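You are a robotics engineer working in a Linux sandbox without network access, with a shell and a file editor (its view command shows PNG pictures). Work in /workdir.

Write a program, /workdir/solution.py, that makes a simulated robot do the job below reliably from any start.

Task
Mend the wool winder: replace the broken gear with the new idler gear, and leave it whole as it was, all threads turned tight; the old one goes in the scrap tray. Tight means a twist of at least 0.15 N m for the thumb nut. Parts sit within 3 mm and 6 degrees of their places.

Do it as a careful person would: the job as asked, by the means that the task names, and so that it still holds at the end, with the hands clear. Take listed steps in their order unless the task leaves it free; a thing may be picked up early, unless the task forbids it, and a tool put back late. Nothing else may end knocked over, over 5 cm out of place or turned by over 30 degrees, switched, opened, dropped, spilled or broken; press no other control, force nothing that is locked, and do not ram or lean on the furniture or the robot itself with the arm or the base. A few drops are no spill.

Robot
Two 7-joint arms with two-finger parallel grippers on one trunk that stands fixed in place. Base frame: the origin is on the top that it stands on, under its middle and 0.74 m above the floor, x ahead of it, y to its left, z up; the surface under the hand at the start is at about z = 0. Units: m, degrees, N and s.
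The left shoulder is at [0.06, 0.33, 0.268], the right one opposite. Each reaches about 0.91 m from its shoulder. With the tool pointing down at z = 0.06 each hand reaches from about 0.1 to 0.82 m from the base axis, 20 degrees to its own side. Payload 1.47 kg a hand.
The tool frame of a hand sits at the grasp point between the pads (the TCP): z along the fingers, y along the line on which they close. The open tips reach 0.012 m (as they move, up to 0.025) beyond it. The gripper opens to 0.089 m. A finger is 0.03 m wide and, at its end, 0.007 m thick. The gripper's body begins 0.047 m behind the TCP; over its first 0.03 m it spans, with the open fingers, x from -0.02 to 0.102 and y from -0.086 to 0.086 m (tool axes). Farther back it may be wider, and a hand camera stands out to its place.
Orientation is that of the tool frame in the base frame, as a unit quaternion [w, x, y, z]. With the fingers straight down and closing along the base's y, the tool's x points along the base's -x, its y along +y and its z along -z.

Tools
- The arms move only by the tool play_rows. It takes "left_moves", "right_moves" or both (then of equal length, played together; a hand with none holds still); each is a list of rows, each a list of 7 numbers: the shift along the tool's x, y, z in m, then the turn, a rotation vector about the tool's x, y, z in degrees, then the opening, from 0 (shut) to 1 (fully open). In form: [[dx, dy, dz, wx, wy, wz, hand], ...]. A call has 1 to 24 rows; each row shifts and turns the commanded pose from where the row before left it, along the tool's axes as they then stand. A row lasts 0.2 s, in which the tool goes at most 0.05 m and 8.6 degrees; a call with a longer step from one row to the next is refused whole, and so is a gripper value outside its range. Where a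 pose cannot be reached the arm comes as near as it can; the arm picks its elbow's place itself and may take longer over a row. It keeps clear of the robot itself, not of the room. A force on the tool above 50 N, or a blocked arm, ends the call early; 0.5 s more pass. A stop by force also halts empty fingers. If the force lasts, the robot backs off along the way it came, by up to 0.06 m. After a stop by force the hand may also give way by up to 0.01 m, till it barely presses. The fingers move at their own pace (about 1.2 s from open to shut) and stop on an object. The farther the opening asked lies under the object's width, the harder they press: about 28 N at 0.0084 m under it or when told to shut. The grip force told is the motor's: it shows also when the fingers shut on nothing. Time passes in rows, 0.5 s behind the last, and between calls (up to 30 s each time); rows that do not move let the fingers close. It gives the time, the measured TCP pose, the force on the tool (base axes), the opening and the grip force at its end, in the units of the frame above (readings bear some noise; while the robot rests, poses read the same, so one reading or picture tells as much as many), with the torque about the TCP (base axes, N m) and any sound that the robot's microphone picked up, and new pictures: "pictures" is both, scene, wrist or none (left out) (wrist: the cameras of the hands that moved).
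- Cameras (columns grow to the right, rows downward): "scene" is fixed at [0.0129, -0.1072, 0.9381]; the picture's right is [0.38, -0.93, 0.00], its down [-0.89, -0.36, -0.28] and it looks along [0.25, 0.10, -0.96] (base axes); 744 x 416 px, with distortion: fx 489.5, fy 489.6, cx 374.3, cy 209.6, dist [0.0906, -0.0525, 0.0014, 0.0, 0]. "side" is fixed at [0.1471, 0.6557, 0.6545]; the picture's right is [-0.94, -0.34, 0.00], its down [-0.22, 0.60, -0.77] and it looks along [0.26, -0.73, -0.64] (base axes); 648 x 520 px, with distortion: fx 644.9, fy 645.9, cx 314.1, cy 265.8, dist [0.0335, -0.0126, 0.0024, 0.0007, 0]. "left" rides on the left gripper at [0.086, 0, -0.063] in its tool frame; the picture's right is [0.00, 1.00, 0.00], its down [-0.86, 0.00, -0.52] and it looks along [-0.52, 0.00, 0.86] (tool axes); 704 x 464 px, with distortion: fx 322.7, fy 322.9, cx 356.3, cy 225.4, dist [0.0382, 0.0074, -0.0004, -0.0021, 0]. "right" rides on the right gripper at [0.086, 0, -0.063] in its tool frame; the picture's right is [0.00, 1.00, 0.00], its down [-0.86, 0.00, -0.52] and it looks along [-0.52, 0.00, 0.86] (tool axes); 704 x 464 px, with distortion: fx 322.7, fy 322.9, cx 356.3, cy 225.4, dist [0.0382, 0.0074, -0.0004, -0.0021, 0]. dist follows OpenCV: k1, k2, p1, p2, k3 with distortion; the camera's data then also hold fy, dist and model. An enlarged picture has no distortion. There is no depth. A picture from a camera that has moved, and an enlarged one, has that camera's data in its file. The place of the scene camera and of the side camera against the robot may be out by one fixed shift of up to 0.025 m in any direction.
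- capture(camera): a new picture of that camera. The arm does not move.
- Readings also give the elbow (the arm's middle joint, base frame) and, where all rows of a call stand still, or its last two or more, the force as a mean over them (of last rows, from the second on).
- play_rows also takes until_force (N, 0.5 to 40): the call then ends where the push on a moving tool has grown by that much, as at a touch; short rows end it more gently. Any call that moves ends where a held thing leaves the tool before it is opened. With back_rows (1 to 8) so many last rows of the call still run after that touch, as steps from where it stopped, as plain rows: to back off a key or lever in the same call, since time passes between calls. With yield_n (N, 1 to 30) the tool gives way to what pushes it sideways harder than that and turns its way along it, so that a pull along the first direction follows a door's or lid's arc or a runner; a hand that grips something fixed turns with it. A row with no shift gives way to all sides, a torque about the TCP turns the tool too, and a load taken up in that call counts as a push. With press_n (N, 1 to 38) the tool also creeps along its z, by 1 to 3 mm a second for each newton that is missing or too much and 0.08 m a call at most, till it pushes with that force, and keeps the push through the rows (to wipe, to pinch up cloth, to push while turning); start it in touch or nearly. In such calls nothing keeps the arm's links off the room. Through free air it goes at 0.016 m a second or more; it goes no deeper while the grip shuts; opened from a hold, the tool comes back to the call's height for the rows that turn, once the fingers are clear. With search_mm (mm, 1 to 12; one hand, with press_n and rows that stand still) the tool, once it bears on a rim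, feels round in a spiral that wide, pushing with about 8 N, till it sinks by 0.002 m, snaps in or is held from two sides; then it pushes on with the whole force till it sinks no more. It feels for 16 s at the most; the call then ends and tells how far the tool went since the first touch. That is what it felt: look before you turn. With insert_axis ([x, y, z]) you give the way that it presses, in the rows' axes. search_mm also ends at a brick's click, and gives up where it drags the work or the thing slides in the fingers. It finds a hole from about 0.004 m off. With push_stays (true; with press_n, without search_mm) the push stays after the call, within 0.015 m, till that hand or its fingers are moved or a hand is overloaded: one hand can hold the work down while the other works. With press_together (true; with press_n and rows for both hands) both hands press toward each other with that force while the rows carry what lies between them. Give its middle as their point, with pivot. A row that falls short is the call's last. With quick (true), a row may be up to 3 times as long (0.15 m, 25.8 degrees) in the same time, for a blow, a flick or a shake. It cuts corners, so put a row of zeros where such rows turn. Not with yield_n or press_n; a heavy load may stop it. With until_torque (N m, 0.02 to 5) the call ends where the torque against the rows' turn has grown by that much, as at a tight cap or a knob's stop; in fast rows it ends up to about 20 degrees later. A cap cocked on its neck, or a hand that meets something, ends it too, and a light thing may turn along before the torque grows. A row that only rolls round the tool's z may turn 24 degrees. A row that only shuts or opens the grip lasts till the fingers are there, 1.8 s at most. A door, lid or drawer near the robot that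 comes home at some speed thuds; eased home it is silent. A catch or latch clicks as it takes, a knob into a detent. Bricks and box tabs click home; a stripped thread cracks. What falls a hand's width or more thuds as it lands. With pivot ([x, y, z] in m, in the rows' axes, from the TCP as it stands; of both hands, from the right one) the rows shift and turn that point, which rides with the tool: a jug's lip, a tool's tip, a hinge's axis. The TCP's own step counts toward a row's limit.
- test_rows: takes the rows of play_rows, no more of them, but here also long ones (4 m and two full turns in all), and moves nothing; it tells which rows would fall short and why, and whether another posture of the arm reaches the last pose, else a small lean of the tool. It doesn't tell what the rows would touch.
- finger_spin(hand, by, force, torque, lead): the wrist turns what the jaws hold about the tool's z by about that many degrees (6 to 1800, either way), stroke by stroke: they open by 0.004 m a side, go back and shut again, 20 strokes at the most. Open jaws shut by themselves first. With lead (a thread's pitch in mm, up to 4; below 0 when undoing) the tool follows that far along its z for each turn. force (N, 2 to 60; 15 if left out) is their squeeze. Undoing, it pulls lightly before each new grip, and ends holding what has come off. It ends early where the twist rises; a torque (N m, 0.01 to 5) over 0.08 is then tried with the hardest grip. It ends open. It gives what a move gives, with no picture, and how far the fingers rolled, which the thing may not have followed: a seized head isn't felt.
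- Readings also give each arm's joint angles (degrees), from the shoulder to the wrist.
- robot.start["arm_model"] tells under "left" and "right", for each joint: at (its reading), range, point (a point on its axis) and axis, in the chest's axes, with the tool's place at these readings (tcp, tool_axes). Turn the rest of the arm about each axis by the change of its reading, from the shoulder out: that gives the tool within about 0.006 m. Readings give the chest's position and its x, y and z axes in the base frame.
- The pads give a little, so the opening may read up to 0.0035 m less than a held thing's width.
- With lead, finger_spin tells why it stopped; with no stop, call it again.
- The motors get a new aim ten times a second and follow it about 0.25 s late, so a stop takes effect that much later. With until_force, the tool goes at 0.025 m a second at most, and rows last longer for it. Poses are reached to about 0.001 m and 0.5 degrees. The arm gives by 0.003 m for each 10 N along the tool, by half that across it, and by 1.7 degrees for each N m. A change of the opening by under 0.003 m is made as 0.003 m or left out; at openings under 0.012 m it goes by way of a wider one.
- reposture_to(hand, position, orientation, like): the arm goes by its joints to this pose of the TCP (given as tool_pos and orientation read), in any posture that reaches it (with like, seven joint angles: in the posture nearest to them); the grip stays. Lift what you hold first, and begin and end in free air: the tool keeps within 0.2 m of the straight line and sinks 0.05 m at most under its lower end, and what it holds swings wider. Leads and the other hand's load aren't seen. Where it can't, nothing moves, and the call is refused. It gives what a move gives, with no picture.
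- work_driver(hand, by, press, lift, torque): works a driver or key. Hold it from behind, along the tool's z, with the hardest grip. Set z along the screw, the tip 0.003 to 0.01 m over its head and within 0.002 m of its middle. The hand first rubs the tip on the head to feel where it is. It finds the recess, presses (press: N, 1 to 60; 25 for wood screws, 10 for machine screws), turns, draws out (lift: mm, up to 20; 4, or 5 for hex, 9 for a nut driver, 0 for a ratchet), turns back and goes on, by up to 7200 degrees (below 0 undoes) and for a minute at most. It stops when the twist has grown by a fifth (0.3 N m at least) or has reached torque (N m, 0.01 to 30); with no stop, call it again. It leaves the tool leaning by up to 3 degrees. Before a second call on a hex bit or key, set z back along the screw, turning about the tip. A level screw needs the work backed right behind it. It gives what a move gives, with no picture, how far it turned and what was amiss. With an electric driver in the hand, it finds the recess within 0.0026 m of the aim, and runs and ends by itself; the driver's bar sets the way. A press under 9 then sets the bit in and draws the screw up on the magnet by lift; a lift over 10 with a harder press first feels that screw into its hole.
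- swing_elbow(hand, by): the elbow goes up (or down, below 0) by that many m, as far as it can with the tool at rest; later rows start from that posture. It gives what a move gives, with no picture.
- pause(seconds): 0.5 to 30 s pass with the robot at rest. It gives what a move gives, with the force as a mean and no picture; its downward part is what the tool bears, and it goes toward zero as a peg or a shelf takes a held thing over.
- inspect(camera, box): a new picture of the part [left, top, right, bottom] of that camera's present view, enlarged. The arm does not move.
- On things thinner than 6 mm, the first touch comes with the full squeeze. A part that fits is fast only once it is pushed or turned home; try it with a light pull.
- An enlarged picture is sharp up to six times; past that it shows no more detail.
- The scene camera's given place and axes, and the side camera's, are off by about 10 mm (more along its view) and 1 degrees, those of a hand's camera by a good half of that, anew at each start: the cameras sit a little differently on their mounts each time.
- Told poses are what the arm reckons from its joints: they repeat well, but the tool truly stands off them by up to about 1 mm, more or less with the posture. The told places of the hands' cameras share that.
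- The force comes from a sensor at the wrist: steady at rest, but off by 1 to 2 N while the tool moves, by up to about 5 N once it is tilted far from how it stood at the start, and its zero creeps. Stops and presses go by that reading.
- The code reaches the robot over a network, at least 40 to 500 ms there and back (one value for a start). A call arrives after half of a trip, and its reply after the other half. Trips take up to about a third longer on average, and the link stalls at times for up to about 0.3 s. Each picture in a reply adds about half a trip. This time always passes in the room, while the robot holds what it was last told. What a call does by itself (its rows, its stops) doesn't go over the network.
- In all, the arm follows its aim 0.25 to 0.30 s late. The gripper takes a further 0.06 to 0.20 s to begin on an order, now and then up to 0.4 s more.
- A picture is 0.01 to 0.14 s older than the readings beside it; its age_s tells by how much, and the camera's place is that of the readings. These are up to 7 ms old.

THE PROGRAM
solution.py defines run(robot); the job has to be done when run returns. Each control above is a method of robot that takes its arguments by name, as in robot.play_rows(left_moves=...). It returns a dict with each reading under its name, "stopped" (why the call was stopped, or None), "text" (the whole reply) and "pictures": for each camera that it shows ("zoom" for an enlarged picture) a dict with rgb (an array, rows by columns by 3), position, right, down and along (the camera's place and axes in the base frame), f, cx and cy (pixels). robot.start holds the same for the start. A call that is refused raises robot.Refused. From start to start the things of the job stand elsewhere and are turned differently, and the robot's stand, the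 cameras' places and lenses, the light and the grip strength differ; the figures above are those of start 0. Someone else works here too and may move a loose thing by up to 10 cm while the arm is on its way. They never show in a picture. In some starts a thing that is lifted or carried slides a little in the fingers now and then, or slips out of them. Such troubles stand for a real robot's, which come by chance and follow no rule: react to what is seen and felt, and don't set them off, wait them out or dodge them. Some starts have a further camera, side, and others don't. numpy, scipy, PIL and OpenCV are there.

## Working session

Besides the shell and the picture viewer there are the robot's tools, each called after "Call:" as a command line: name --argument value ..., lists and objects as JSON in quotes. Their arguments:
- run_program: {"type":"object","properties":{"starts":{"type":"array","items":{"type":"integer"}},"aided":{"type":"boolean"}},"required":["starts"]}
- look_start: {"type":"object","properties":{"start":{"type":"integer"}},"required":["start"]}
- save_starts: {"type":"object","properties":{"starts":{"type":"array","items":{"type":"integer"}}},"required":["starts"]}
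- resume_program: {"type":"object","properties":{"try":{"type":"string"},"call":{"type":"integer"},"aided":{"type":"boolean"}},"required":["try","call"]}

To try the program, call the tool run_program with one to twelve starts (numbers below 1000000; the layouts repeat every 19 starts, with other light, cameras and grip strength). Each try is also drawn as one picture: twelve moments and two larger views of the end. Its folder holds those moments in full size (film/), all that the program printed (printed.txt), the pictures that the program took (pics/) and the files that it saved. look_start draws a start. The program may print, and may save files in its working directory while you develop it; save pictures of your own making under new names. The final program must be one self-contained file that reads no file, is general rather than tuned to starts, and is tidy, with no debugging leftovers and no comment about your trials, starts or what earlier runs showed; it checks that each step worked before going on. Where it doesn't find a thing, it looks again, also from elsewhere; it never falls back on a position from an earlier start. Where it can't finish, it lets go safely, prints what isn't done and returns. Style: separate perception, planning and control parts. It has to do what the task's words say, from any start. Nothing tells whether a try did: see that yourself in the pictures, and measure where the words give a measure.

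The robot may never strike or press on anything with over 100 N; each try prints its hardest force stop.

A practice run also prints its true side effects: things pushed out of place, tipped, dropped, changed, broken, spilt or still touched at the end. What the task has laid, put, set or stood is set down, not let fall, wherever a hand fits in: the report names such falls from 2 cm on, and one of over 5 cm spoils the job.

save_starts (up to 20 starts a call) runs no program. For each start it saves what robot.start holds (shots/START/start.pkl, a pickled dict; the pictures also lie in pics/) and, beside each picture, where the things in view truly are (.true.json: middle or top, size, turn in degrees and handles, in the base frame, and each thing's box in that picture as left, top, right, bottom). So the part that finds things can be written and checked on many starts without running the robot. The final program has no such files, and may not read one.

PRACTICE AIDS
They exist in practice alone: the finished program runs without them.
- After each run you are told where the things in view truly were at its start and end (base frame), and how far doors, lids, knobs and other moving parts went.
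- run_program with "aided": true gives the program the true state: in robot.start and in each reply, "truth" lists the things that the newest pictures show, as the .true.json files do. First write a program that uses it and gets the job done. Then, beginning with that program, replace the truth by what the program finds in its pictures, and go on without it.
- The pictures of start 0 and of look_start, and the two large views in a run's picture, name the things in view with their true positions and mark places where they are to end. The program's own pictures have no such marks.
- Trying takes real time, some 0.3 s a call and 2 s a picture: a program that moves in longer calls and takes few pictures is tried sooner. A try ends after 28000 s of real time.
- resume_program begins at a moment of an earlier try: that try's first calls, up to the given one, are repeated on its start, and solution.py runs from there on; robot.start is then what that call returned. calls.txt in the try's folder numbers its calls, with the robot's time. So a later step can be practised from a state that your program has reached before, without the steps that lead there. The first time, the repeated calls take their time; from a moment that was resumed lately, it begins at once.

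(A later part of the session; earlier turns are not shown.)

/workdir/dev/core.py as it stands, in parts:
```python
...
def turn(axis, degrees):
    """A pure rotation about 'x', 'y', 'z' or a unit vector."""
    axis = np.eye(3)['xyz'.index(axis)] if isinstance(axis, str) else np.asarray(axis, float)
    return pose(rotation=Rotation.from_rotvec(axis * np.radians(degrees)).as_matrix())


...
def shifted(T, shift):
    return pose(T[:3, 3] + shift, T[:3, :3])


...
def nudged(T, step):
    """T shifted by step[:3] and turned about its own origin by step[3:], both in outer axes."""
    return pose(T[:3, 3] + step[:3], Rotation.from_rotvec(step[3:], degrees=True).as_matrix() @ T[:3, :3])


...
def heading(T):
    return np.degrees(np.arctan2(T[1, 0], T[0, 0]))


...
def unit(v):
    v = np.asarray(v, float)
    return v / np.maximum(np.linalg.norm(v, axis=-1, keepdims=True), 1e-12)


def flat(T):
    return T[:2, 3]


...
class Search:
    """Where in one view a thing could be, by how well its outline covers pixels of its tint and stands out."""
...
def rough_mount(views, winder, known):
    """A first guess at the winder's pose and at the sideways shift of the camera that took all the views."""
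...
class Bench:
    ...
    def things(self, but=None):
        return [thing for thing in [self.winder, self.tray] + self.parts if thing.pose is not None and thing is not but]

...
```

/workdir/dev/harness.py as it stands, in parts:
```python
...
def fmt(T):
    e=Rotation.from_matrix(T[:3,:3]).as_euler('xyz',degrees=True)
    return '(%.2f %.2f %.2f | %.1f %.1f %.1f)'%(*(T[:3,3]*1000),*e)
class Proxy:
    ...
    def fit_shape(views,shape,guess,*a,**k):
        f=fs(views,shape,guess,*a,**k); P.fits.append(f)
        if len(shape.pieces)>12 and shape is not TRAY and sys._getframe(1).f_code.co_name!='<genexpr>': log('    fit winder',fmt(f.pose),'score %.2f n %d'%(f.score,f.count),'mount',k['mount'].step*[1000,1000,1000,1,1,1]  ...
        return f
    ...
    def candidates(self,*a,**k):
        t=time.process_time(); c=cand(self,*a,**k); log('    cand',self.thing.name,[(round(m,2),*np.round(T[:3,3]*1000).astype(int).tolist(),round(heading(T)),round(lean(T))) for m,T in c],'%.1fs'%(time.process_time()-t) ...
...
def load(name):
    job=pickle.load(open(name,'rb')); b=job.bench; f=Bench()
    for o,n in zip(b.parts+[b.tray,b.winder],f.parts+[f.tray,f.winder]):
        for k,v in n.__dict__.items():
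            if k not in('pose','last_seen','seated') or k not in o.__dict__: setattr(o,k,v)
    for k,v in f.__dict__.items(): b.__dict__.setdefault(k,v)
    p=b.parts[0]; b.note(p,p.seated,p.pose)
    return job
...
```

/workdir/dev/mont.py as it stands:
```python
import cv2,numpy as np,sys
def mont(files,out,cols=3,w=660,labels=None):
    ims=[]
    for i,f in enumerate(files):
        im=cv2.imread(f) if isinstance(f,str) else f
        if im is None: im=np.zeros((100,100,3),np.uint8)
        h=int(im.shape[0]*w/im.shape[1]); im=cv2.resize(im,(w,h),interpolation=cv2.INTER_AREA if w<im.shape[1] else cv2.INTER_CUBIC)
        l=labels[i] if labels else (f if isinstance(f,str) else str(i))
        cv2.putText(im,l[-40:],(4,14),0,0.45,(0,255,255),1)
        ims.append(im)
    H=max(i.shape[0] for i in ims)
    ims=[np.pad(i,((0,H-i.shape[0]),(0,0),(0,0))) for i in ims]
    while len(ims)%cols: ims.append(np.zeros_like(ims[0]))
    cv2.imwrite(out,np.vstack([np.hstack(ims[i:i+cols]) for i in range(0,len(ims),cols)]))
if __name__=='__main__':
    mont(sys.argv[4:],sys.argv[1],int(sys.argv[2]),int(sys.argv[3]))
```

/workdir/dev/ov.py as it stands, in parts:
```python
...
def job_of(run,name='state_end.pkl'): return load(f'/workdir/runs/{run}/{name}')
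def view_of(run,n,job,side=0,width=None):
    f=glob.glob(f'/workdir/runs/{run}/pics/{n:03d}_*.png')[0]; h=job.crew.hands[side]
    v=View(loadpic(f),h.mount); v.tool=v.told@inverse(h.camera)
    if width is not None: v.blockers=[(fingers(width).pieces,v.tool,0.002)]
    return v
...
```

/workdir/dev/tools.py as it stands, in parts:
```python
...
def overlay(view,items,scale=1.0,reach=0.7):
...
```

```bash
cd /workdir/dev; cat harness.py ov.py ed.py mkcore.sh; ls; ls /workdir /workdir/shots | head -80
```

```text
"""dev only: logging wrapper"""
import sys,time,json,pickle,traceback,os
sys.path.insert(0,'/workdir/dev')
import numpy as np, core
from core import *
np.set_printoptions(suppress=True,precision=2,linewidth=200)
LOG=None
def log(*a):
    LOG.write(' '.join(str(x) for x in a)+'\n'); LOG.flush()
def fmt(T):
    e=Rotation.from_matrix(T[:3,:3]).as_euler('xyz',degrees=True)
    return '(%.2f %.2f %.2f | %.1f %.1f %.1f)'%(*(T[:3,3]*1000),*e)
class Proxy:
    def __init__(s,robot,n=0):
        s._r=robot; s.start=robot.start; s.Refused=robot.Refused; s.n=n; s.truth={}; s.job=None; s.handled=set()
    def __getattr__(s,name):
        if name.startswith('__'): raise AttributeError(name)
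        f=getattr(s._r,name)
        def call(**kw):
            s.n+=1
            fr=sys._getframe(1); names=[]
            while fr and len(names)<9:
                n=fr.f_code.co_name
                if n not in('ask','act','play','attempt','run','main','<module>','w'): names.append(n)
                if n=='attempt': break
                fr=fr.f_back
            where='/'.join(names[::-1])
            try: r=f(**kw)
            except s.Refused as e:
                log('#%d'%s.n,where,name,'REFUSED',e); raise
            for t in r.get('truth',[]) or []:
                o=s.truth.get(t['name'])
                if o and not (s.job and any(k.load and NAMES.get(k.load.name,k.load.name)==t['name'] for k in s.job.crew.hands)) and 'centre' in t and 'centre' in o and t['name'] not in('padded arm',) and np.linalg.norm(np.subtract(o['centre'],t['centre']))>0.006 and t['name'] not in s.handled: log('    MOVED',t['name'],o['centre'],o.get('yaw'),'->',t['centre'],t.get('yaw'),t.get('tilt'))
                s.truth[t['name']]=t; s.handled.discard(t['name'])
            if s.job:
                for k in s.job.crew.hands:
                    if k.load: s.handled.add(NAMES.get(k.load.name,k.load.name))
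            if name in('capture','inspect'): log('#%d'%s.n,where,name,kw.get('camera'),kw.get('box','')); s.fresh={t['name'] for t in r.get('truth',[]) or []}; return r
            if name=='test_rows': log('#%d'%s.n,where,name,r['text'][:200].replace('\n',' ')); return r
            h='left' if 'left_moves' in kw or kw.get('hand')=='left' else 'right'
            w,x,y,z=r[h+'_orientation']; T=pose(r[h+'_tool_pos'],Rotation.from_quat([x,y,z,w]).as_matrix())@DOWN
            ex=[l[:260] for l in r['text'].split('\n') if not l.startswith(('t:','left_','right_','chest','left joints','right joints'))]
            ex=[l if 'changed by as much' not in l else 'TOUCH' for l in ex]
            z0=np.zeros(6)
            if s.job: z0=[k for k in s.job.crew.hands if k.side==h][0].zero
            j=r[h+'_joint angles']
            log('#%d'%s.n,'%.0fs'%r['t'],where,h[0],fmt(T),'F',np.round(r[h+'_ft_force']-z0[:3],1),'Tz %.3f'%(r[h+'_torque'][2]-z0[5]),'w %.1f/%.0f'%(r[h+'_grip_width']*1000,r[h+'_finger_force']),'j3 %.0f j7 %.0f'%(j[2],j[6]),*ex)
            return r
        return call
NAMES={'cone':'winding cone','new gear':'idler gear','winder':'broken gear'}
def install(P):
    fs=core.fit_shape; rec=core.recognise; cand=core.Search.candidates; sw=core.Crew.sight_winder
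    def fit_shape(views,shape,guess,*a,**k):
        f=fs(views,shape,guess,*a,**k); P.fits.append(f)
        if len(shape.pieces)>12 and shape is not TRAY and sys._getframe(1).f_code.co_name!='<genexpr>': log('    fit winder',fmt(f.pose),'score %.2f n %d'%(f.score,f.count),'mount',k['mount'].step*[1000,1000,1000,1,1,1] if k.get('mount') else '')
        return f
    def recognise(view,thing,guess,*a,**k):
        P.fits=[]; T=rec(view,thing,guess,*a,**k); f=max(P.fits,key=lambda f:f.score)
        t=P.truth.get(NAMES.get(thing.name,thing.name)); tr=''
        if t: tr='mid %s TRUE %s yaw %s tilt %s'%(carry(f.pose,thing.shape.middle)*1000,np.array(t['centre'])*1000,t['yaw'],t['tilt'])
        log('    rec',thing.name,'OK' if T is not None else 'NO',fmt(f.pose),'d',difference(guess,f.pose)*[1000,1000,1000,1,1,1],'score %.2f n %d tint %.2f'%(f.score,f.count,tint_share(view,thing,f.pose)),tr)
        return T
    def candidates(self,*a,**k):
        t=time.process_time(); c=cand(self,*a,**k); log('    cand',self.thing.name,[(round(m,2),*np.round(T[:3,3]*1000).astype(int).tolist(),round(heading(T)),round(lean(T))) for m,T in c],'%.1fs'%(time.process_time()-t)); return c
    core.fit_shape=fit_shape; core.recognise=recognise; core.Search.candidates=candidates; P.fits=[]
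def dump(job,name):
    link=job.crew.link; r=link.robot; link.robot=None; rep=link.reply; link.reply={k:v for k,v in rep.items() if k!='pictures'}
    pickle.dump(job,open(name,'wb')); link.robot=r; link.reply=rep
def load(name):
    job=pickle.load(open(name,'rb')); b=job.bench; f=Bench()
    for o,n in zip(b.parts+[b.tray,b.winder],f.parts+[f.tray,f.winder]):
        for k,v in n.__dict__.items():
            if k not in('pose','last_seen','seated') or k not in o.__dict__: setattr(o,k,v)
    for k,v in f.__dict__.items(): b.__dict__.setdefault(k,v)
    p=b.parts[0]; b.note(p,p.seated,p.pose)
    return job
def chart(job,name):
    h=job.bench.heights(); im=cv2.applyColorMap(np.clip(np.sqrt(h/0.3)*255,0,255).astype(np.uint8),cv2.COLORMAP_JET); im[h==0]=255
    cv2.imwrite(name,im[::-1,::-1])
def main(robot,resume=None,stop=None,hook=None):
    global LOG
    LOG=open('log.txt','w'); first=0
    P=Proxy(robot); install(P)
    if resume:
        job=load(resume); first=job.step_no; P.n=job.call_no; job.crew.link.robot=P
    else: job=Job(P)
    P.job=job
    def say(*a):
        log('PRINT',*a); print('#%d'%P.n,*a)
        if 'slipped' in a[0] or 'show' in a[0] or 'moved' in a[0]:
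            P.capture(camera='scene'); P.capture(camera='right')
            log('    TRUTH',[(t['name'],t['centre'],t.get('yaw'),t.get('tilt')) for t in P.truth.values() if t['name'] in ('winding cone','crank','thumb nut','bridge plate','broken gear','idler gear','scrap tray')])
    core.print=say
    if hook: hook(job,P)
    steps=job.steps(); t0=time.time()
    for i,(name,step) in enumerate(steps):
        if i<first: continue
        if i==stop: break
        job.step_no=i; job.call_no=P.n; dump(job,'state%02d.pkl'%i); log('=== step',i,name,'call',P.n,'real %.0f cpu %.0f'%(time.time()-t0,time.process_time()))
        try: job.attempt(step)
        except Setback: print('GAVE UP at',name); break
        except Exception: print(traceback.format_exc()[-900:]); log(traceback.format_exc()); break
        finally: chart(job,'chart%02d.png'%i)
        if 'truth' in robot.start: P.capture(camera='scene')
    else: print('DONE',P.n,'calls')
    job.step_no=i; job.call_no=P.n; dump(job,'state_end.pkl')
import sys,pickle; sys.path.insert(0,'/workdir/dev')
from tools import *; from core import *; import core
from harness import fmt,load
np.set_printoptions(suppress=True,precision=2,linewidth=200)
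def job_of(run,name='state_end.pkl'): return load(f'/workdir/runs/{run}/{name}')
def view_of(run,n,job,side=0,width=None):
    f=glob.glob(f'/workdir/runs/{run}/pics/{n:03d}_*.png')[0]; h=job.crew.hands[side]
    v=View(loadpic(f),h.mount); v.tool=v.told@inverse(h.camera)
    if width is not None: v.blockers=[(fingers(width).pieces,v.tool,0.002)]
    return v
def wire(im,v,pieces,T,scale=1,col=(255,255,0)):
    for p in pieces:
        px=(v.project(carry(T,p.corners))+.5)*scale-.5
        cv2.polylines(im,[cv2.convexHull(np.int32(px*16))],True,col,1,cv2.LINE_AA,4)
def sub(f,*pairs):
    s=open(f).read()
    for a,b in pairs:
        assert s.count(a)==1,(f,a,s.count(a)); s=s.replace(a,b)
    open(f,'w').write(s)
def between(f,a,b,new):
    s=open(f).read(); i=s.index(a); j=s.index(b,i) if b else len(s); open(f,'w').write(s[:i]+new+s[j:])
cd /workdir/dev; cat $(ls p[0-9]*_*.py | sort) > core.py
DESIGN.md
P1.pkl
P2.pkl
__pycache__
core.py
e.py
ed.py
harness.py
joint.py
lib0.py
m.png
m1.png
m2.png
mkcore.sh
mont.py
mount0.pkl
ov.py
p1_geometry.py
p2_solids.py
p3_things.py
p4_fit.py
p5_find.py
p6_plan.py
p7_control.py
p8_crew.py
p9_job.py
pfit.py
shapes_param.py
summ.py
t1.py
t10.py
t11.py
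t12.py
t13.py
t14.py
t2.py
t3.py
t4.py
t5.py
t6.py
t7.py
t8.py
t9.py
tools.py
/workdir:
dev
pics
runs
shots
solution.py
start0

/workdir/shots:
0
1
10
11
12
13
14
15
16
17
18
2
3
4
5
6
7
8
9
```

```bash
cd /workdir; grep -n "cand\|rec \|inspect\|capture\|PRINT" runs/030_start6/log.txt | head -40 | cut -c1-260; ls runs/030_start6/pics | head -40 | tr '\n' ' '; cat dev/tools.py | head -60
```

```text
7:#6 survey/_find_winder/overlook/look capture right 
8:    cand winder [(0.7, 308, -50, 0, 90, 0), (0.2, -24, -6, 0, 22, 0), (0.19, 464, -82, 0, 82, 0)] 1.2s
9:    rec winder OK (312.14 -53.75 -10.78 | 0.1 0.3 89.5) d [  3.73  -4.16 -10.78  -0.26   0.12  -0.45] score 0.77 n 1349 tint 0.52 mid [312.25 -59.81  65.56] TRUE [315. -53.  24.] yaw -90.0 tilt 0
11:#8 survey/calibrate/look capture right 
13:#10 survey/calibrate/look capture right 
15:#12 survey/calibrate/look capture right 
17:#14 survey/calibrate/look capture right 
18:    cand winder [(0.78, 312, -54, 0, 90, 0)] 0.0s
19:    cand winder [(0.83, 316, -50, 0, 90, 0)] 0.0s
20:    cand winder [(0.76, 320, -54, 0, 90, 0)] 0.0s
21:    cand winder [(0.87, 316, -58, 0, 90, 0)] 0.0s
25:#17 survey/overlook/look capture right 
26:    cand scrap tray [(0.49, 467, 155, 0, 7, 0), (0.38, -2, -5, 0, 22, 0), (0.34, -38, 266, 0, 22, 0)] 0.2s
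27:#18 survey/spot/measure/look inspect right [278, 343, 435, 446]
28:    rec scrap tray NO (464.65 154.89 -0.00 | -0.0 0.0 7.9) d [-2.04 -0.18 -0.   -0.   -0.    0.38] score 0.28 n 252 tint 0.87 mid [464.65 154.89   9.  ] TRUE [ 178. -152.    9.] yaw -53.0 tilt 0
29:#19 survey/spot/measure/look inspect right [322, 0, 494, 113]
30:    rec scrap tray NO (-38.60 264.01 0.00 | -0.0 0.0 23.6) d [-0.69 -2.47  0.   -0.    0.    1.09] score 0.13 n 185 tint 0.83 mid [-38.6  264.01   9.  ] TRUE [ 178. -152.    9.] yaw -53.0 tilt 0
31:    cand new gear [(0.49, 197, 177, 0, 5, 0), (0.39, 185, -115, 0, 10, 0), (0.38, 256, 432, 0, 0, 0)] 0.3s
32:#20 survey/spot/measure/look inspect right [297, 183, 414, 260]
33:    rec new gear NO (196.96 174.96 0.00 | -0.0 -0.0 6.0) d [ 0.01 -1.98  0.   -0.   -0.    1.04] score 0.16 n 164 tint 0.86 mid [196.96 174.96   6.  ] TRUE [191. 174.   6.] yaw -99.0 tilt 0
34:#21 survey/spot/measure/look inspect right [90, 193, 208, 270]
35:    rec new gear NO (184.96 -115.12 -0.00 | -0.0 0.0 9.3) d [-0.5   0.27 -0.   -0.    0.   -0.73] score 0.18 n 164 tint 0.93 mid [ 184.96 -115.12    6.  ] TRUE [191. 174.   6.] yaw -99.0 tilt 0
36:#22 survey/spot/measure/look inspect right [478, 207, 595, 285]
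37:    rec new gear NO (256.79 429.30 -0.00 | -0.0 -0.0 -13.2) d [  0.33  -2.39  -0.    -0.    -0.   -13.2 ] score 0.11 n 164 tint 0.39 mid [256.79 429.3    6.  ] TRUE [191. 174.   6.] yaw -99.0 tilt 0
40:#25 survey/overlook/look capture right 
41:    cand scrap tray [(0.99, 179, -154, 0, 38, 0), (0.55, 68, -325, 0, 0, 0), (0.38, 317, -138, 0, 0, 0)] 0.2s
42:#26 survey/spot/measure/look inspect right [262, 60, 447, 182]
43:    rec scrap tray OK (178.96 -153.89 0.00 | 0.0 0.0 36.8) d [-0.06  0.31  0.    0.    0.   -0.73] score 0.69 n 252 tint 0.99 mid [ 178.96 -153.89    9.  ] TRUE [ 178. -152.    9.] yaw -53.0 tilt 0
44:    cand new gear [(0.48, 481, -204, 0, 15, 0), (0.35, 504, -205, 0, 0, 0), (0.32, 278, -73, 0, 0, 0)] 0.3s
45:#27 survey/spot/measure/look inspect right [471, 210, 588, 287]
46:    rec new gear NO (479.28 -203.36 0.00 | 0.0 -0.0 20.8) d [-1.96  0.35  0.    0.    0.    5.75] score 0.13 n 164 tint 0.57 mid [ 479.28 -203.36    6.  ] TRUE [191. 174.   6.] yaw -99.0 tilt 0
47:#28 survey/spot/measure/look inspect right [485, 217, 602, 295]
48:    rec new gear NO (505.03 -201.91 -0.00 | 0.0 0.0 -7.2) d [ 0.81  2.84 -0.    0.    0.   -7.24] score 0.09 n 164 tint 0.62 mid [ 505.03 -201.91    6.  ] TRUE [191. 174.   6.] yaw -99.0 tilt 0
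50:#30 survey/overlook/look capture right 
51:    cand new gear [(0.55, 191, 168, 0, 10, 0), (0.43, 425, 184, 0, 15, 0), (0.4, 496, 356, 0, 10, 0)] 0.3s
52:#31 survey/spot/measure/look inspect right [237, 20, 355, 97]
53:    rec new gear NO (193.04 169.46 0.00 | -0.0 0.0 11.2) d [ 1.61  1.19  0.   -0.    0.    1.2 ] score 0.19 n 164 tint 0.90 mid [193.04 169.46   6.  ] TRUE [191. 174.   6.] yaw -99.0 tilt 0
54:#32 survey/spot/measure/look inspect right [327, 173, 445, 251]
55:    rec new gear NO (425.79 184.45 0.00 | 0.0 -0.0 18.0) d [ 0.5   0.53  0.    0.   -0.    3.02] score 0.11 n 164 tint 0.72 mid [425.79 184.45   6.  ] TRUE [191. 174.   6.] yaw -99.0 tilt 0
56:#33 survey/spot/measure/look inspect right [460, 162, 577, 240]
000_left.json 000_left.png 000_right.json 000_right.png 000_scene.json 000_scene.png 000_side.json 000_side.png 007_right.json 007_right.png 010_right.json 010_right.png 012_right.json 012_right.png 015_right.json 015_right.png 017_right.json 017_right.png 021_right.json 021_right.png 022_zoom.json 022_zoom.png 023_zoom.json 023_zoom.png 024_zoom.json 024_zoom.png 026_zoom.json 026_zoom.png 027_zoom.json 027_zoom.png 031_right.json 031_right.png 032_zoom.json 032_zoom.png 033_zoom.json 033_zoom.png 034_zoom.json 034_zoom.png 037_right.json 037_right.png import json,cv2,numpy as np,glob
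def loadpic(f):
    d=json.load(open(f[:-4]+'.json'))
    d={k:(np.array(v) if isinstance(v,list) else v) for k,v in d.items()}
    d['rgb']=cv2.imread(f)[:,:,::-1].copy(); return d
def rect(view,O,U,V,ur,vr,res,grid=10):
    us=np.arange(ur[0],ur[1],res); vs=np.arange(vr[1],vr[0],-res)
    uu,vv=np.meshgrid(us,vs)
    P=np.array(O)+(uu[...,None]*np.array(U)+vv[...,None]*np.array(V))*0.001
    px=view.project(P.reshape(-1,3)).reshape(*uu.shape,2).astype(np.float32)
    im=cv2.remap(view.rgb[:,:,::-1].copy(),px[...,0],px[...,1],cv2.INTER_CUBIC)
    im=np.clip(255*(im/255.)**0.7,0,255).astype(np.uint8)
    ov=im.copy()
    for u in range(int(np.ceil(ur[0]/grid))*grid,int(ur[1]),grid):
        x=int(round((u-ur[0])/res)); cv2.line(ov,(x,0),(x,im.shape[0]),(255,255,0),1)
    for v in range(int(np.ceil(vr[0]/grid))*grid,int(vr[1]),grid):
        y=int(round((vr[1]-v)/res)); cv2.line(ov,(0,y),(im.shape[1],y),(255,255,0),1)
    im=cv2.addWeighted(im,0.7,ov,0.3,0)
    for u in range(int(np.ceil(ur[0]/grid))*grid,int(ur[1]),grid):
        cv2.putText(im,str(u),(int((u-ur[0])/res)-10,12),0,0.38,(0,255,255),1)
    for v in range(int(np.ceil(vr[0]/grid))*grid,int(vr[1]),grid):
        cv2.putText(im,str(v),(0,int((vr[1]-v)/res)+4),0,0.38,(0,255,255),1)
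    return im
def overlay(view,items,scale=1.0,reach=0.7):
    import core
    im=view.rgb[:,:,::-1].copy()
    im=np.clip(255*(im/255.)**0.75,0,255).astype(np.uint8)
    if scale!=1: im=cv2.resize(im,None,fx=scale,fy=scale,interpolation=cv2.INTER_CUBIC)
    for i,(shape,T) in enumerate(items):
        m=core.Match(view,shape,T,[it for j,it in enumerate(items) if j!=i],reach*0.001)
        for p,o,s in zip(m.pixels,m.offsets,m.strength):
            q=((p+0.5)*scale-0.5)*16
            cv2.circle(im,(int(q[0]),int(q[1])),12,(0,255,0) if s>0.5 and abs(o)<2.5*m.noise else (255,0,255),-1,cv2.LINE_AA,4)
    return im
def tip(w): return float(np.interp(w,[0,0.022,0.032,0.05,0.07,0.0888],[0.0242,0.0249,0.0248,0.0228,0.0183,0.0123]))
def fingers_of(pic,w):
    import core
    cam=core.View(pic).told
    a=np.radians(31.05)
    M=core.pose((0.086,0,-0.063),np.array([[0,1,0],[-np.cos(a),0,-np.sin(a)],[-np.sin(a),0,np.cos(a)]]).T)
    tool=cam@core.inverse(M); h=w*500; t=tip(w)*1000
    ps=[core.box(-15.5,15.5,*sorted((s*h,s*(h+8))),-60,t) for s in(1,-1)]+[core.box(-15.5,15.5,*sorted((s*h,s*(h+25))),-60,t-15) for s in(1,-1)]
    return [(ps,tool,0.002)]
```

```bash
cd /workdir; python3 dev/mont.py dev/m.png 2 704 runs/030_start6/pics/021_right.png runs/030_start6/pics/024_zoom.png; ls -la dev/m.png
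```

```text
-rw-r--r-- 1 agent agent 778138 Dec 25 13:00 dev/m.png
```

View /workdir/dev/m.png

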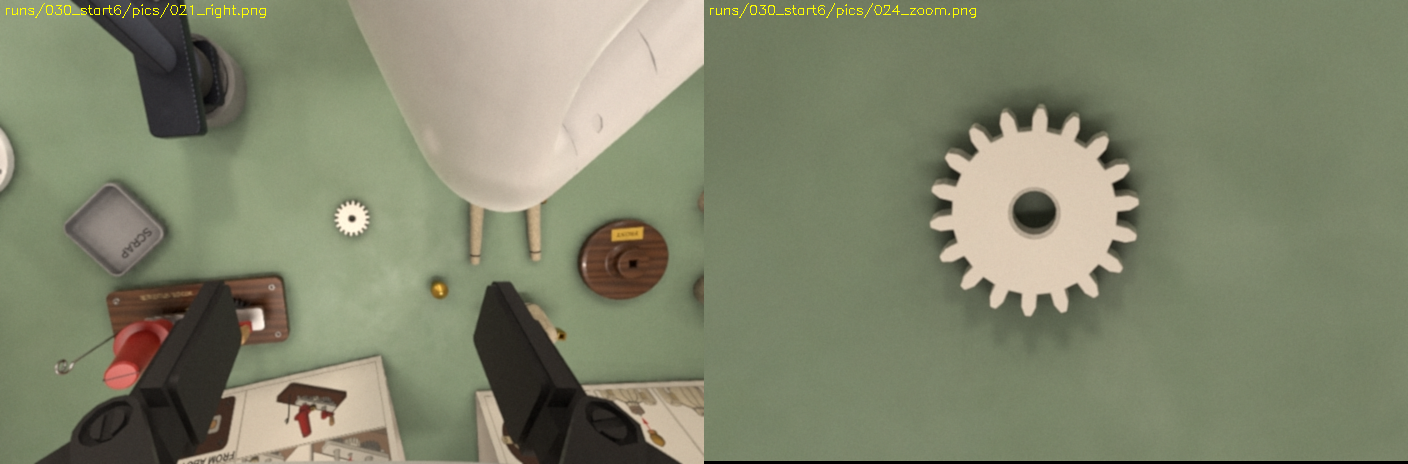

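```bash
cd /workdir/dev; cat > t1.py <<'E'
from ov import *
job=job_of('030_start6')
out=[]
for n in (21,24):
    v=view_of('030_start6',n,job,0,0.088)
    im=np.zeros_like(v.rgb)
    t=v.tints
    im[t['any']]=(90,90,90); im[t['pale']]=(255,255,255); im[t['red']]=(0,0,255); im[t['yellow']]=(0,255,255)
    out.append(im)
    print(v.mount.bench, v.rgb[v.size[1]//2, 100])
cv2.imwrite('m.png',np.hstack([cv2.resize(o,(704,464)) for o in out]))
E
python3 t1.py
```

```text
[-0.09 -0.23] [144 135 128]
[-0.09 -0.23] [121 130 103]
```

View /workdir/dev/m.png

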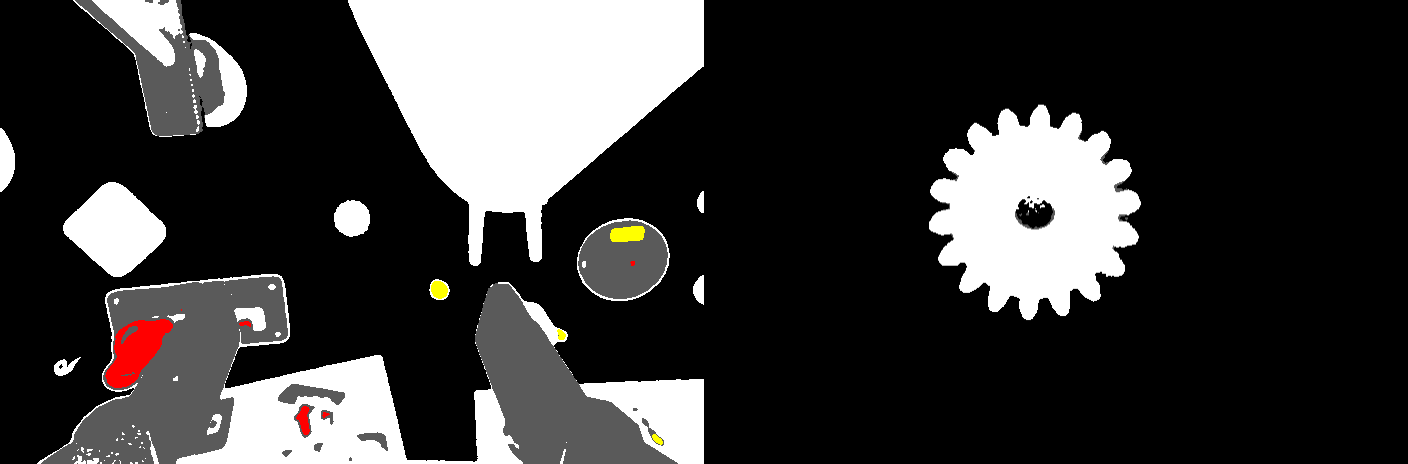

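```bash
cd /workdir; grep -n "calibrate\|fit winder\|cand winder\|PRINT" runs/030_start11/log.txt | sed -n 1,60p | cut -c1-220; cd dev; cat > t1.py <<'E'
from ov import *
job=job_of('030_start11')
w=job.bench.winder
ims=[]
for n in (101,104,106,108):
    v=view_of('030_start11',n,job,1,0.088)
    ims.append(overlay(v,[(w.shape,w.pose)],1.0))
print(job.crew.hands[1].mount.step,[p.seated for p in job.bench.parts])
cv2.imwrite('m.png',np.vstack([np.hstack(ims[:2]),np.hstack(ims[2:])]))
E
python3 t1.py
```

```text
8:    cand winder [(0.67, 364, 94, 0, 90, 0), (0.31, 260, -166, 0, 105, 0), (0.2, -76, 22, 0, 165, 0)] 1.1s
10:#7 12s survey/calibrate/travel/go r (245.10 95.40 317.70 | -0.1 -0.0 -0.7) F [-0.2 -0.1  0.1] Tz 0.000 w 88.8/0 j3 13 j7 -113
11:#8 survey/calibrate/look capture right 
12:#9 16s survey/calibrate/travel/go r (366.80 217.80 318.50 | -0.2 -0.0 -90.6) F [0. 0. 0.] Tz 0.010 w 88.8/0 j3 6 j7 -27
13:#10 survey/calibrate/look capture right 
14:#11 19s survey/calibrate/travel/go r (487.50 105.70 318.20 | 0.1 0.1 -175.6) F [-0.5  0.2  0.2] Tz 0.000 w 88.8/0 j3 -12 j7 38
15:#12 survey/calibrate/look capture right 
16:#13 22s survey/calibrate/travel/go r (407.10 -18.20 317.80 | 0.2 -0.0 109.2) F [0.2 0.  0.2] Tz 0.000 w 88.8/0 j3 -18 j7 113
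17:#14 survey/calibrate/look capture right 
18:    cand winder [(0.61, 366, 95, 0, 90, 0)] 0.0s
19:    cand winder [(0.71, 362, 99, 0, 90, 0)] 0.0s
20:    cand winder [(0.7, 362, 95, 0, 90, 0)] 0.0s
21:    cand winder [(0.72, 362, 95, 0, 90, 0)] 0.0s
22:    fit winder (366.31 96.41 -0.00 | -0.0 -0.0 89.7) score 0.81 n 5179 mount [-0.99  2.36 -9.73  0.04  0.11 -0.28]
49:    fit winder (366.94 97.04 1.12 | 0.0 -0.0 89.9) score 0.86 n 731 mount 
64:    fit winder (366.48 96.55 0.66 | 0.1 -0.0 89.8) score 0.86 n 833 mount 
79:    fit winder (366.70 96.57 1.03 | -0.0 -0.0 89.8) score 0.86 n 827 mount 
85:PRINT Setback: the thumb nut slipped out of the fingers.
111:#77 145s lay_aside/take/pick_up/find/calibrate/travel/go r (256.40 -471.30 399.20 | -0.4 2.1 -165.3) F [ 0.2  0.2 -0.1] Tz -0.010 w 21.6/0 j3 -1 j7 -51
112:#78 147s lay_aside/take/pick_up/find/calibrate/travel/go r (268.50 -521.10 398.40 | -0.2 0.2 -179.8) F [ 0.2  0.  -0.5] Tz -0.010 w 21.6/0 j3 -2 j7 -42
113:#79 152s lay_aside/take/pick_up/find/calibrate/travel/go l (251.30 58.40 319.10 | 0.1 -0.1 17.4) F [0.1 0.1 0.1] Tz 0.000 w 88.8/0 j3 27 j7 -122
114:#80 153s lay_aside/take/pick_up/find/calibrate/travel/go l (251.40 58.50 319.20 | 0.1 -0.2 17.5) F [ 0.  -0.1  0.1] Tz -0.010 w 88.8/0 j3 27 j7 -122
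115:#81 154s lay_aside/take/pick_up/find/calibrate/travel/raise_elbow l (251.40 58.40 319.00 | 0.1 -0.2 17.4) F [ 0.  -0.1 -0.1] Tz -0.010 w 88.8/0 j3 20 j7 -118 left hand out of reach, approached as far as the arm can: 
116:#82 lay_aside/take/pick_up/find/calibrate/look capture left 
117:#83 158s lay_aside/take/pick_up/find/calibrate/travel/go l (404.90 -17.10 318.40 | 0.4 -0.1 108.1) F [-0.1 -0.1 -0.2] Tz 0.000 w 88.8/0 j3 31 j7 -26
118:#84 lay_aside/take/pick_up/find/calibrate/look capture left 
119:#85 161s lay_aside/take/pick_up/find/calibrate/travel/go l (484.00 123.70 319.20 | 0.4 0.1 -167.6) F [ 0.  -0.2  0. ] Tz -0.010 w 88.8/0 j3 21 j7 38
120:#86 lay_aside/take/pick_up/find/calibrate/look capture left 
121:#87 164s lay_aside/take/pick_up/find/calibrate/travel/go l (369.90 216.80 319.30 | 0.2 0.3 -92.3) F [-0.1 -0.1  0.2] Tz -0.010 w 88.8/0 j3 19 j7 98
122:#88 lay_aside/take/pick_up/find/calibrate/look capture left 
123:    cand winder [(0.58, 364, 94, 0, 90, 0)] 0.0s
124:    cand winder [(0.75, 360, 94, 0, 90, 0)] 0.0s
125:    cand winder [(0.71, 356, 94, 0, 90, 0)] 0.0s
126:    cand winder [(0.74, 360, 98, 0, 90, 0)] 0.0s
127:    fit winder (361.37 95.58 -0.00 | -0.0 -0.0 90.3) score 0.44 n 3997 mount [ 0.4   1.83 -7.68  0.07  0.08 -0.05]
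128:PRINT Setback: the left camera's views of the winder don't agree.
131:PRINT Setback: the right hand fell short of its goal.
153:#105 202s lay_aside/take/pick_up/find/calibrate/travel/go r (258.70 -470.60 398.20 | -0.3 1.9 -165.2) F [ 0.4  0.1 -0.2] Tz 0.000 w 21.6/0 j3 -13 j7 -38
154:#106 203s lay_aside/take/pick_up/find/calibrate/travel/go r (271.60 -519.80 397.60 | -0.1 -0.1 -179.9) F [ 0.1  0.  -0.2] Tz 0.000 w 21.6/0 j3 -16 j7 -30
155:#107 209s lay_aside/take/pick_up/find/calibrate/travel/go l (252.90 58.40 318.10 | 0.3 -0.1 17.9) F [ 0.   0.2 -0.2] Tz -0.010 w 88.8/0 j3 -12 j7 -101
156:#108 209s lay_aside/take/pick_up/find/calibrate/travel/go l (252.90 58.60 318.00 | 0.3 -0.1 17.9) F [ 0.2  0.1 -0.1] Tz -0.010 w 88.8/0 j3 -12 j7 -101
157:#109 lay_aside/take/pick_up/find/calibrate/look capture left 
158:#110 213s lay_aside/take/pick_up/find/calibrate/travel/go l (404.60 -17.90 319.10 | -0.2 0.3 107.4) F [0.4 0.1 0.1] Tz -0.010 w 88.8/0 j3 -11 j7 -28
159:#111 lay_aside/take/pick_up/find/calibrate/look capture left 
160:#112 216s lay_aside/take/pick_up/find/calibrate/travel/go l (481.70 124.20 319.60 | 0.2 -0.1 -167.4) F [0.2 0.1 0.1] Tz -0.010 w 88.8/0 j3 -18 j7 39
161:#113 lay_aside/take/pick_up/find/calibrate/look capture left 
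162:#114 220s lay_aside/take/pick_up/find/calibrate/travel/go l (370.10 215.80 319.20 | -0.1 0.1 -91.9) F [0.2 0.2 0.1] Tz -0.010 w 88.8/0 j3 -12 j7 115
163:#115 lay_aside/take/pick_up/find/calibrate/look capture left 
164:    cand winder [(0.58, 364, 94, 0, 90, 0)] 0.0s
165:    cand winder [(0.73, 360, 94, 0, 90, 0)] 0.0s
166:    cand winder [(0.71, 356, 94, 0, 90, 0)] 0.0s
167:    cand winder [(0.75, 360, 98, 0, 90, 0)] 0.0s
168:    fit winder (361.09 95.50 -0.00 | -0.0 -0.0 90.1) score 0.46 n 3999 mount [-0.04  3.19 -7.35  0.31  0.15  0.12]
169:PRINT Setback: the left camera's views of the winder don't agree.
193:#131 254s lay_aside/take/pick_up/find/calibrate/travel/go r (259.30 -469.90 400.40 | 0.0 2.0 -164.9) F [-0.1  0.4  0. ] Tz 0.000 w 21.6/0 j3 -7 j7 -45
194:#132 256s lay_aside/take/pick_up/find/calibrate/travel/go r (272.10 -519.80 400.30 | 0.1 0.3 -180.0) F [-0.1 -0.2  0.2] Tz 0.000 w 21.6/0 j3 -8 j7 -36
195:#133 261s lay_aside/take/pick_up/find/calibrate/travel/go l (251.00 58.30 318.60 | -0.0 -0.1 17.4) F [ 0.1  0.3 -0.1] Tz -0.010 w 88.8/0 j3 -46 j7 -72
196:#134 262s lay_aside/take/pick_up/find/calibrate/travel/go l (251.10 58.40 319.00 | -0.1 -0.1 17.4) F [0.2 0.1 0. ] Tz 0.000 w 88.8/0 j3 -46 j7 -72
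197:#135 263s lay_aside/take/pick_up/find/calibrate/travel/raise_elbow l (250.80 59.10 318.70 | -0.0 -0.1 17.4) F [0.5 0.  0. ] Tz -0.010 w 88.8/0 j3 -21 j7 -97 left hand out of reach, approached as far as the arm can: r
198:#136 lay_aside/take/pick_up/find/calibrate/look capture left 
[0. 0. 0. 0. 0. 0.] [False, False, False, True, True, False]
```

```bash
cd /workdir; grep -h "test_rows" runs/0[23]*/log.txt | sed 's/^.*test_rows//' | sed 's/[0-9.]\+/N/g' | sort | uniq -c | sort -rn | cut -c1-260 | head; grep -h "test_rows" runs/0[23]*/printed.txt | head -3; cd dev; cat > t1.py <<'E'
from ov import *
import time
s=pickle.load(open('/workdir/shots/0/start.pkl','rb'))
m=s['arm_model']['right']
for k,v in m.items(): print(k,v)
job=job_of('030_start11')
w=job.bench.winder; h=job.crew.hands[1]
views=[view_of('030_start11',n,job,1,0.088) for n in (101,104,106,108)]
print(fmt(w.pose))
g,st=rough_mount(views,w,job.bench.things(but=w)); print(fmt(g),st*1000)
for name,guess,step,fr,re in [('rough',g,st,ON_TOP,FAR[2:]+NEAR[3:]),('rough far',g,st,ON_TOP,FAR+NEAR[3:]),('known',w.pose,np.zeros(6),ON_TOP,FAR[2:]+NEAR[3:]),('known far',w.pose,np.zeros(6),ON_TOP,FAR+NEAR[3:]),('known st',w.pose,st,ON_TOP,FAR+NEAR[3:])]:
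    h.mount.step=step.copy(); t=time.time(); f=fit_shape(views,w.shape,guess,fr,re,mount=h.mount); print(name,fmt(f.pose),round(f.score,2),h.mount.step*[1e3,1e3,1e3,1,1,1],round(time.time()-t,1))
E
python3 t1.py
```

```text
    103  every row is in reach
     33  right hand would fall short: row N, N (row N: the arm would meet the other arm; short by N m and N degrees; no clear posture reaches the last pose from here; it does with the tool turned by [N
     27  right hand would fall short: row N, N (row N: the arm would meet the other arm; short by N m and N degrees; no clear posture reaches the last pose from here; it does with the tool turned by [-N
     23  right hand would fall short: row N, N (row N: the arm would meet the other arm; short by N m and N degrees; another posture of the arm reaches the last pose)
      5  right hand would fall short: row N (row N: the arm would meet the other arm; short by N m and N degrees; another posture of the arm reaches the last pose)
      4  right hand would fall short: row N, N, N (row N: the arm would meet the other arm; short by N m and N degrees; another posture of the arm reaches the last pose)
      4  left hand would fall short: row N, N (row N: the arm would meet the other arm; short by N m and N degrees; another posture of the arm reaches the last pose)
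at [63.93, -25.55, -24.13, 112.74, -10.11, 90.8, -138.38]
range [[-175.0, 175.0], [-116.0, 118.0], [-175.0, 175.0], [-3.0, 181.0], [-175.0, 175.0], [-95.0, 178.0], [-175.0, 175.0]]
point [[0.06, -0.33, 0.0], [0.06, -0.33, 0.0], [0.0045, -0.4435, 0.2644], [0.0427, -0.4141, 0.285], [0.3064, -0.1969, 0.3662], [0.3064, -0.1969, 0.3662], [0.3631, -0.1462, 0.2693]]
axis [[0.0, 0.0, 1.0], [-0.8982, 0.4395, 0.0], [-0.1896, -0.3874, 0.9022], [-0.6577, 0.7324, 0.1763], [0.7457, 0.6662, 0.0143], [-0.6663, 0.7457, 0.0009], [-0.0003, 0.0009, -1.0]]
slides [False, False, False, False, False, False, False]
tcp [0.363, -0.146, 0.1195]
tool_axes [[-1.0, -0.0027, 0.0003], [-0.0027, 1.0, 0.0009], [-0.0003, 0.0009, -1.0]]
(366.31 96.41 -0.00 | -0.0 -0.0 89.7)
(360.38 94.31 -0.00 | -0.0 -0.0 89.7) [ 0.57 -1.29  0.    0.    0.    0.  ]
rough (361.37 95.58 -0.00 | -0.0 -0.0 90.3) 0.44 [ 0.4   1.83 -7.68  0.07  0.08 -0.05] 0.3
rough far (363.42 98.16 -0.00 | -0.0 -0.0 90.2) 0.73 [-1.64  1.79 -6.3  -0.09 -0.02  0.03] 0.4
known (363.42 98.16 -0.00 | -0.0 -0.0 90.2) 0.73 [-1.62  1.71 -6.29 -0.1  -0.03  0.03] 0.3
known far (363.43 98.16 -0.00 | -0.0 -0.0 90.2) 0.73 [-1.64  1.8  -6.29 -0.09 -0.02  0.03] 0.4
known st (363.42 98.16 -0.00 | -0.0 -0.0 90.2) 0.73 [-1.64  1.77 -6.32 -0.09 -0.02  0.03] 0.4
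```

```bash
cd /workdir/dev; cat > t1.py <<'E'
from ov import *
import time,os
rng=np.random.default_rng(0)
for run in sorted(glob.glob('/workdir/runs/030_*')):
    run=os.path.basename(run)
    job=job_of(run,'state01.pkl' if os.path.exists(f'/workdir/runs/{run}/state01.pkl') else 'state_end.pkl')
    w=job.bench.winder; h=job.crew.hands[0]
    if not h.calibrated: continue
    ns=[int(os.path.basename(f)[:3]) for f in sorted(glob.glob(f'/workdir/runs/{run}/pics/*_right.png'))][2:6]
    views=[view_of(run,n,job,0,0.088) for n in ns]
    true=h.mount.step.copy(); res=[]
    for k in range(4):
        h.mount.step=true+np.concatenate([unit(rng.normal(size=3))*0.012,unit(rng.normal(size=3))*0.9])
        g=nudged(w.pose,np.array([*unit(rng.normal(size=2))*0.012,0,0,0,rng.normal()]))
        f=fit_shape(views,w.shape,g,ON_TOP,(20,16)+FAR+NEAR[3:],mount=h.mount); res.append(round(f.score,2))
    print(run,ns,true*[1e3,1e3,1e3,1,1,1],np.array(res))
E
python3 t1.py; python3 mont.py m.png 3 470 $(ls /workdir/runs/030_start3/pics/*zoom.png | sed -n '11,16p')
```

```text
030_start10 [9, 11, 14, 16] [-0.81 -3.74 -1.64 -0.    0.41  0.39] [0.84 0.84 0.84 0.39]
030_start11 [10, 12, 15, 17] [-0.99  2.36 -9.73  0.04  0.11 -0.28] [0.31 0.81 0.37 0.81]
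030_start12 [10, 12, 15, 17] [-0.47 -0.25  7.58  0.39  0.27 -0.32] [0.88 0.88 0.46 0.45]
030_start13 [10, 12, 15, 17] [ 7.42 -3.55  0.25  0.03 -0.01 -0.5 ] [0.36 0.38 0.48 0.49]
030_start15 [10, 12, 15, 18] [-2.47 -3.97  4.76 -0.46 -0.57 -0.12] [0.86 0.86 0.86 0.86]
030_start17 [10, 12, 15, 17] [ 4.21  1.43 15.22 -0.57 -0.27 -0.36] [0.86 0.37 0.47 0.86]
030_start3 [10, 12, 15, 18] [ 4.05  2.6   3.62 -0.2   0.51 -0.08] [0.86 0.86 0.4  0.47]
030_start6 [10, 12, 15, 17] [ -0.27   2.86 -11.21  -0.2    0.07   0.01] [0.78 0.39 0.78 0.78]
030_start7 [10, 12, 15, 17] [-4.95 -7.24 -2.72 -0.23 -0.24  0.41] [0.9  0.41 0.41 0.9 ]
030_start8 [10, 12, 15, 17] [-3.9   3.91 -0.84  0.47  0.17 -0.01] [0.49 0.51 0.49 0.46]
030_start9 [10, 12, 15, 17] [ 1.1   1.8  -2.59 -0.19 -0.68 -0.61] [0.46 0.44 0.88 0.43]
```

```bash
cd /workdir/dev; cat > t1.py <<'E'
from ov import *
import time,os
rng=np.random.default_rng(0)
FREE=(0.02,0.02,0.01,1,1,10)
def sight(view,w,known):
    c=Search(view,w,known).candidates(flat(w.pose),0.035,[turn('z',heading(w.pose))],1)
    if not c: return None
    fits=[]
    for d in [(0,0,0),(5,0,0),(-5,0,0),(0,5,0),(0,-5,0)]:
        fits.append(fit_shape([view],w.shape,shifted(c[0][1],np.array(d)*MM),FREE,FAR))
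    return fits
def go(run,job,side,ns):
    w=job.bench.winder; h=job.crew.hands[side]
    views=[view_of(run,n,job,side,0.088) for n in ns]
    h.mount.step=np.zeros(6)
    print(run,[np.array([f.score for f in sight(v,w,[])]) for v in views])
for run in sorted(glob.glob('/workdir/runs/030_*')):
    run=os.path.basename(run)
    job=job_of(run,'state01.pkl' if os.path.exists(f'/workdir/runs/{run}/state01.pkl') else 'state_end.pkl')
    if not job.crew.hands[0].calibrated: continue
    ns=[int(os.path.basename(f)[:3]) for f in sorted(glob.glob(f'/workdir/runs/{run}/pics/*_right.png'))][2:6]
    go(run,job,0,ns)
go('030_start11',job_of('030_start11'),1,(101,104,106,108))
E
python3 t1.py
```

```text
030_start10 [array([0.85, 0.85, 0.85, 0.85, 0.85], dtype=float32), array([0.85, 0.85, 0.85, 0.85, 0.85], dtype=float32), array([0.84, 0.84, 0.84, 0.84, 0.84], dtype=float32), array([0.77, 0.77, 0.77, 0.77, 0.77], dtype=float32)]
030_start11 [array([0.77, 0.77, 0.77, 0.77, 0.77], dtype=float32), array([0.84, 0.84, 0.41, 0.84, 0.84], dtype=float32), array([0.79, 0.79, 0.31, 0.79, 0.79], dtype=float32), array([0.81, 0.81, 0.49, 0.81, 0.81], dtype=float32)]
030_start12 [array([0.89, 0.89, 0.89, 0.89, 0.89], dtype=float32), array([0.87, 0.87, 0.87, 0.87, 0.87], dtype=float32), array([0.89, 0.89, 0.89, 0.89, 0.89], dtype=float32), array([0.84, 0.84, 0.84, 0.84, 0.84], dtype=float32)]
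030_start13 [array([0.86, 0.86, 0.86, 0.86, 0.86], dtype=float32), array([0.88, 0.88, 0.88, 0.88, 0.88], dtype=float32), array([0.91, 0.91, 0.91, 0.91, 0.91], dtype=float32), array([0.83, 0.83, 0.83, 0.83, 0.83], dtype=float32)]
030_start15 [array([0.86, 0.86, 0.86, 0.86, 0.86], dtype=float32), array([0.85, 0.85, 0.85, 0.85, 0.85], dtype=float32), array([0.89, 0.89, 0.89, 0.89, 0.89], dtype=float32), array([0.8, 0.8, 0.8, 0.8, 0.8], dtype=float32)]
030_start17 [array([0.85, 0.85, 0.85, 0.85, 0.85], dtype=float32), array([0.85, 0.85, 0.85, 0.85, 0.85], dtype=float32), array([0.86, 0.86, 0.86, 0.86, 0.86], dtype=float32), array([0.82, 0.82, 0.82, 0.82, 0.82], dtype=float32)]
030_start3 [array([0.87, 0.87, 0.87, 0.87, 0.87], dtype=float32), array([0.85, 0.85, 0.85, 0.85, 0.85], dtype=float32), array([0.89, 0.89, 0.89, 0.89, 0.89], dtype=float32), array([0.8 , 0.81, 0.8 , 0.81, 0.81], dtype=float32)]
030_start6 [array([0.83, 0.83, 0.83, 0.83, 0.83], dtype=float32), array([0.8, 0.8, 0.8, 0.8, 0.8], dtype=float32), array([0.74, 0.74, 0.74, 0.74, 0.73], dtype=float32), array([0.75, 0.75, 0.75, 0.75, 0.75], dtype=float32)]
030_start7 [array([0.89, 0.89, 0.89, 0.89, 0.89], dtype=float32), array([0.87, 0.87, 0.87, 0.87, 0.87], dtype=float32), array([0.92, 0.92, 0.92, 0.92, 0.92], dtype=float32), array([0.86, 0.86, 0.86, 0.86, 0.86], dtype=float32)]
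030_start8 [array([0.88, 0.88, 0.88, 0.88, 0.88], dtype=float32), array([0.89, 0.89, 0.89, 0.89, 0.89], dtype=float32), array([0.92, 0.92, 0.92, 0.92, 0.92], dtype=float32), array([0.85, 0.85, 0.85, 0.86, 0.85], dtype=float32)]
030_start9 [array([0.87, 0.87, 0.87, 0.87, 0.87], dtype=float32), array([0.87, 0.87, 0.87, 0.87, 0.87], dtype=float32), array([0.91, 0.91, 0.91, 0.91, 0.91], dtype=float32), array([0.84, 0.84, 0.84, 0.84, 0.84], dtype=float32)]
030_start11 [array([0.73, 0.34, 0.73, 0.73, 0.41], dtype=float32), array([0.73, 0.73, 0.4 , 0.73, 0.73], dtype=float32), array([0.66, 0.65, 0.29, 0.66, 0.35], dtype=float32), array([0.75, 0.75, 0.33, 0.75, 0.75], dtype=float32)]
```

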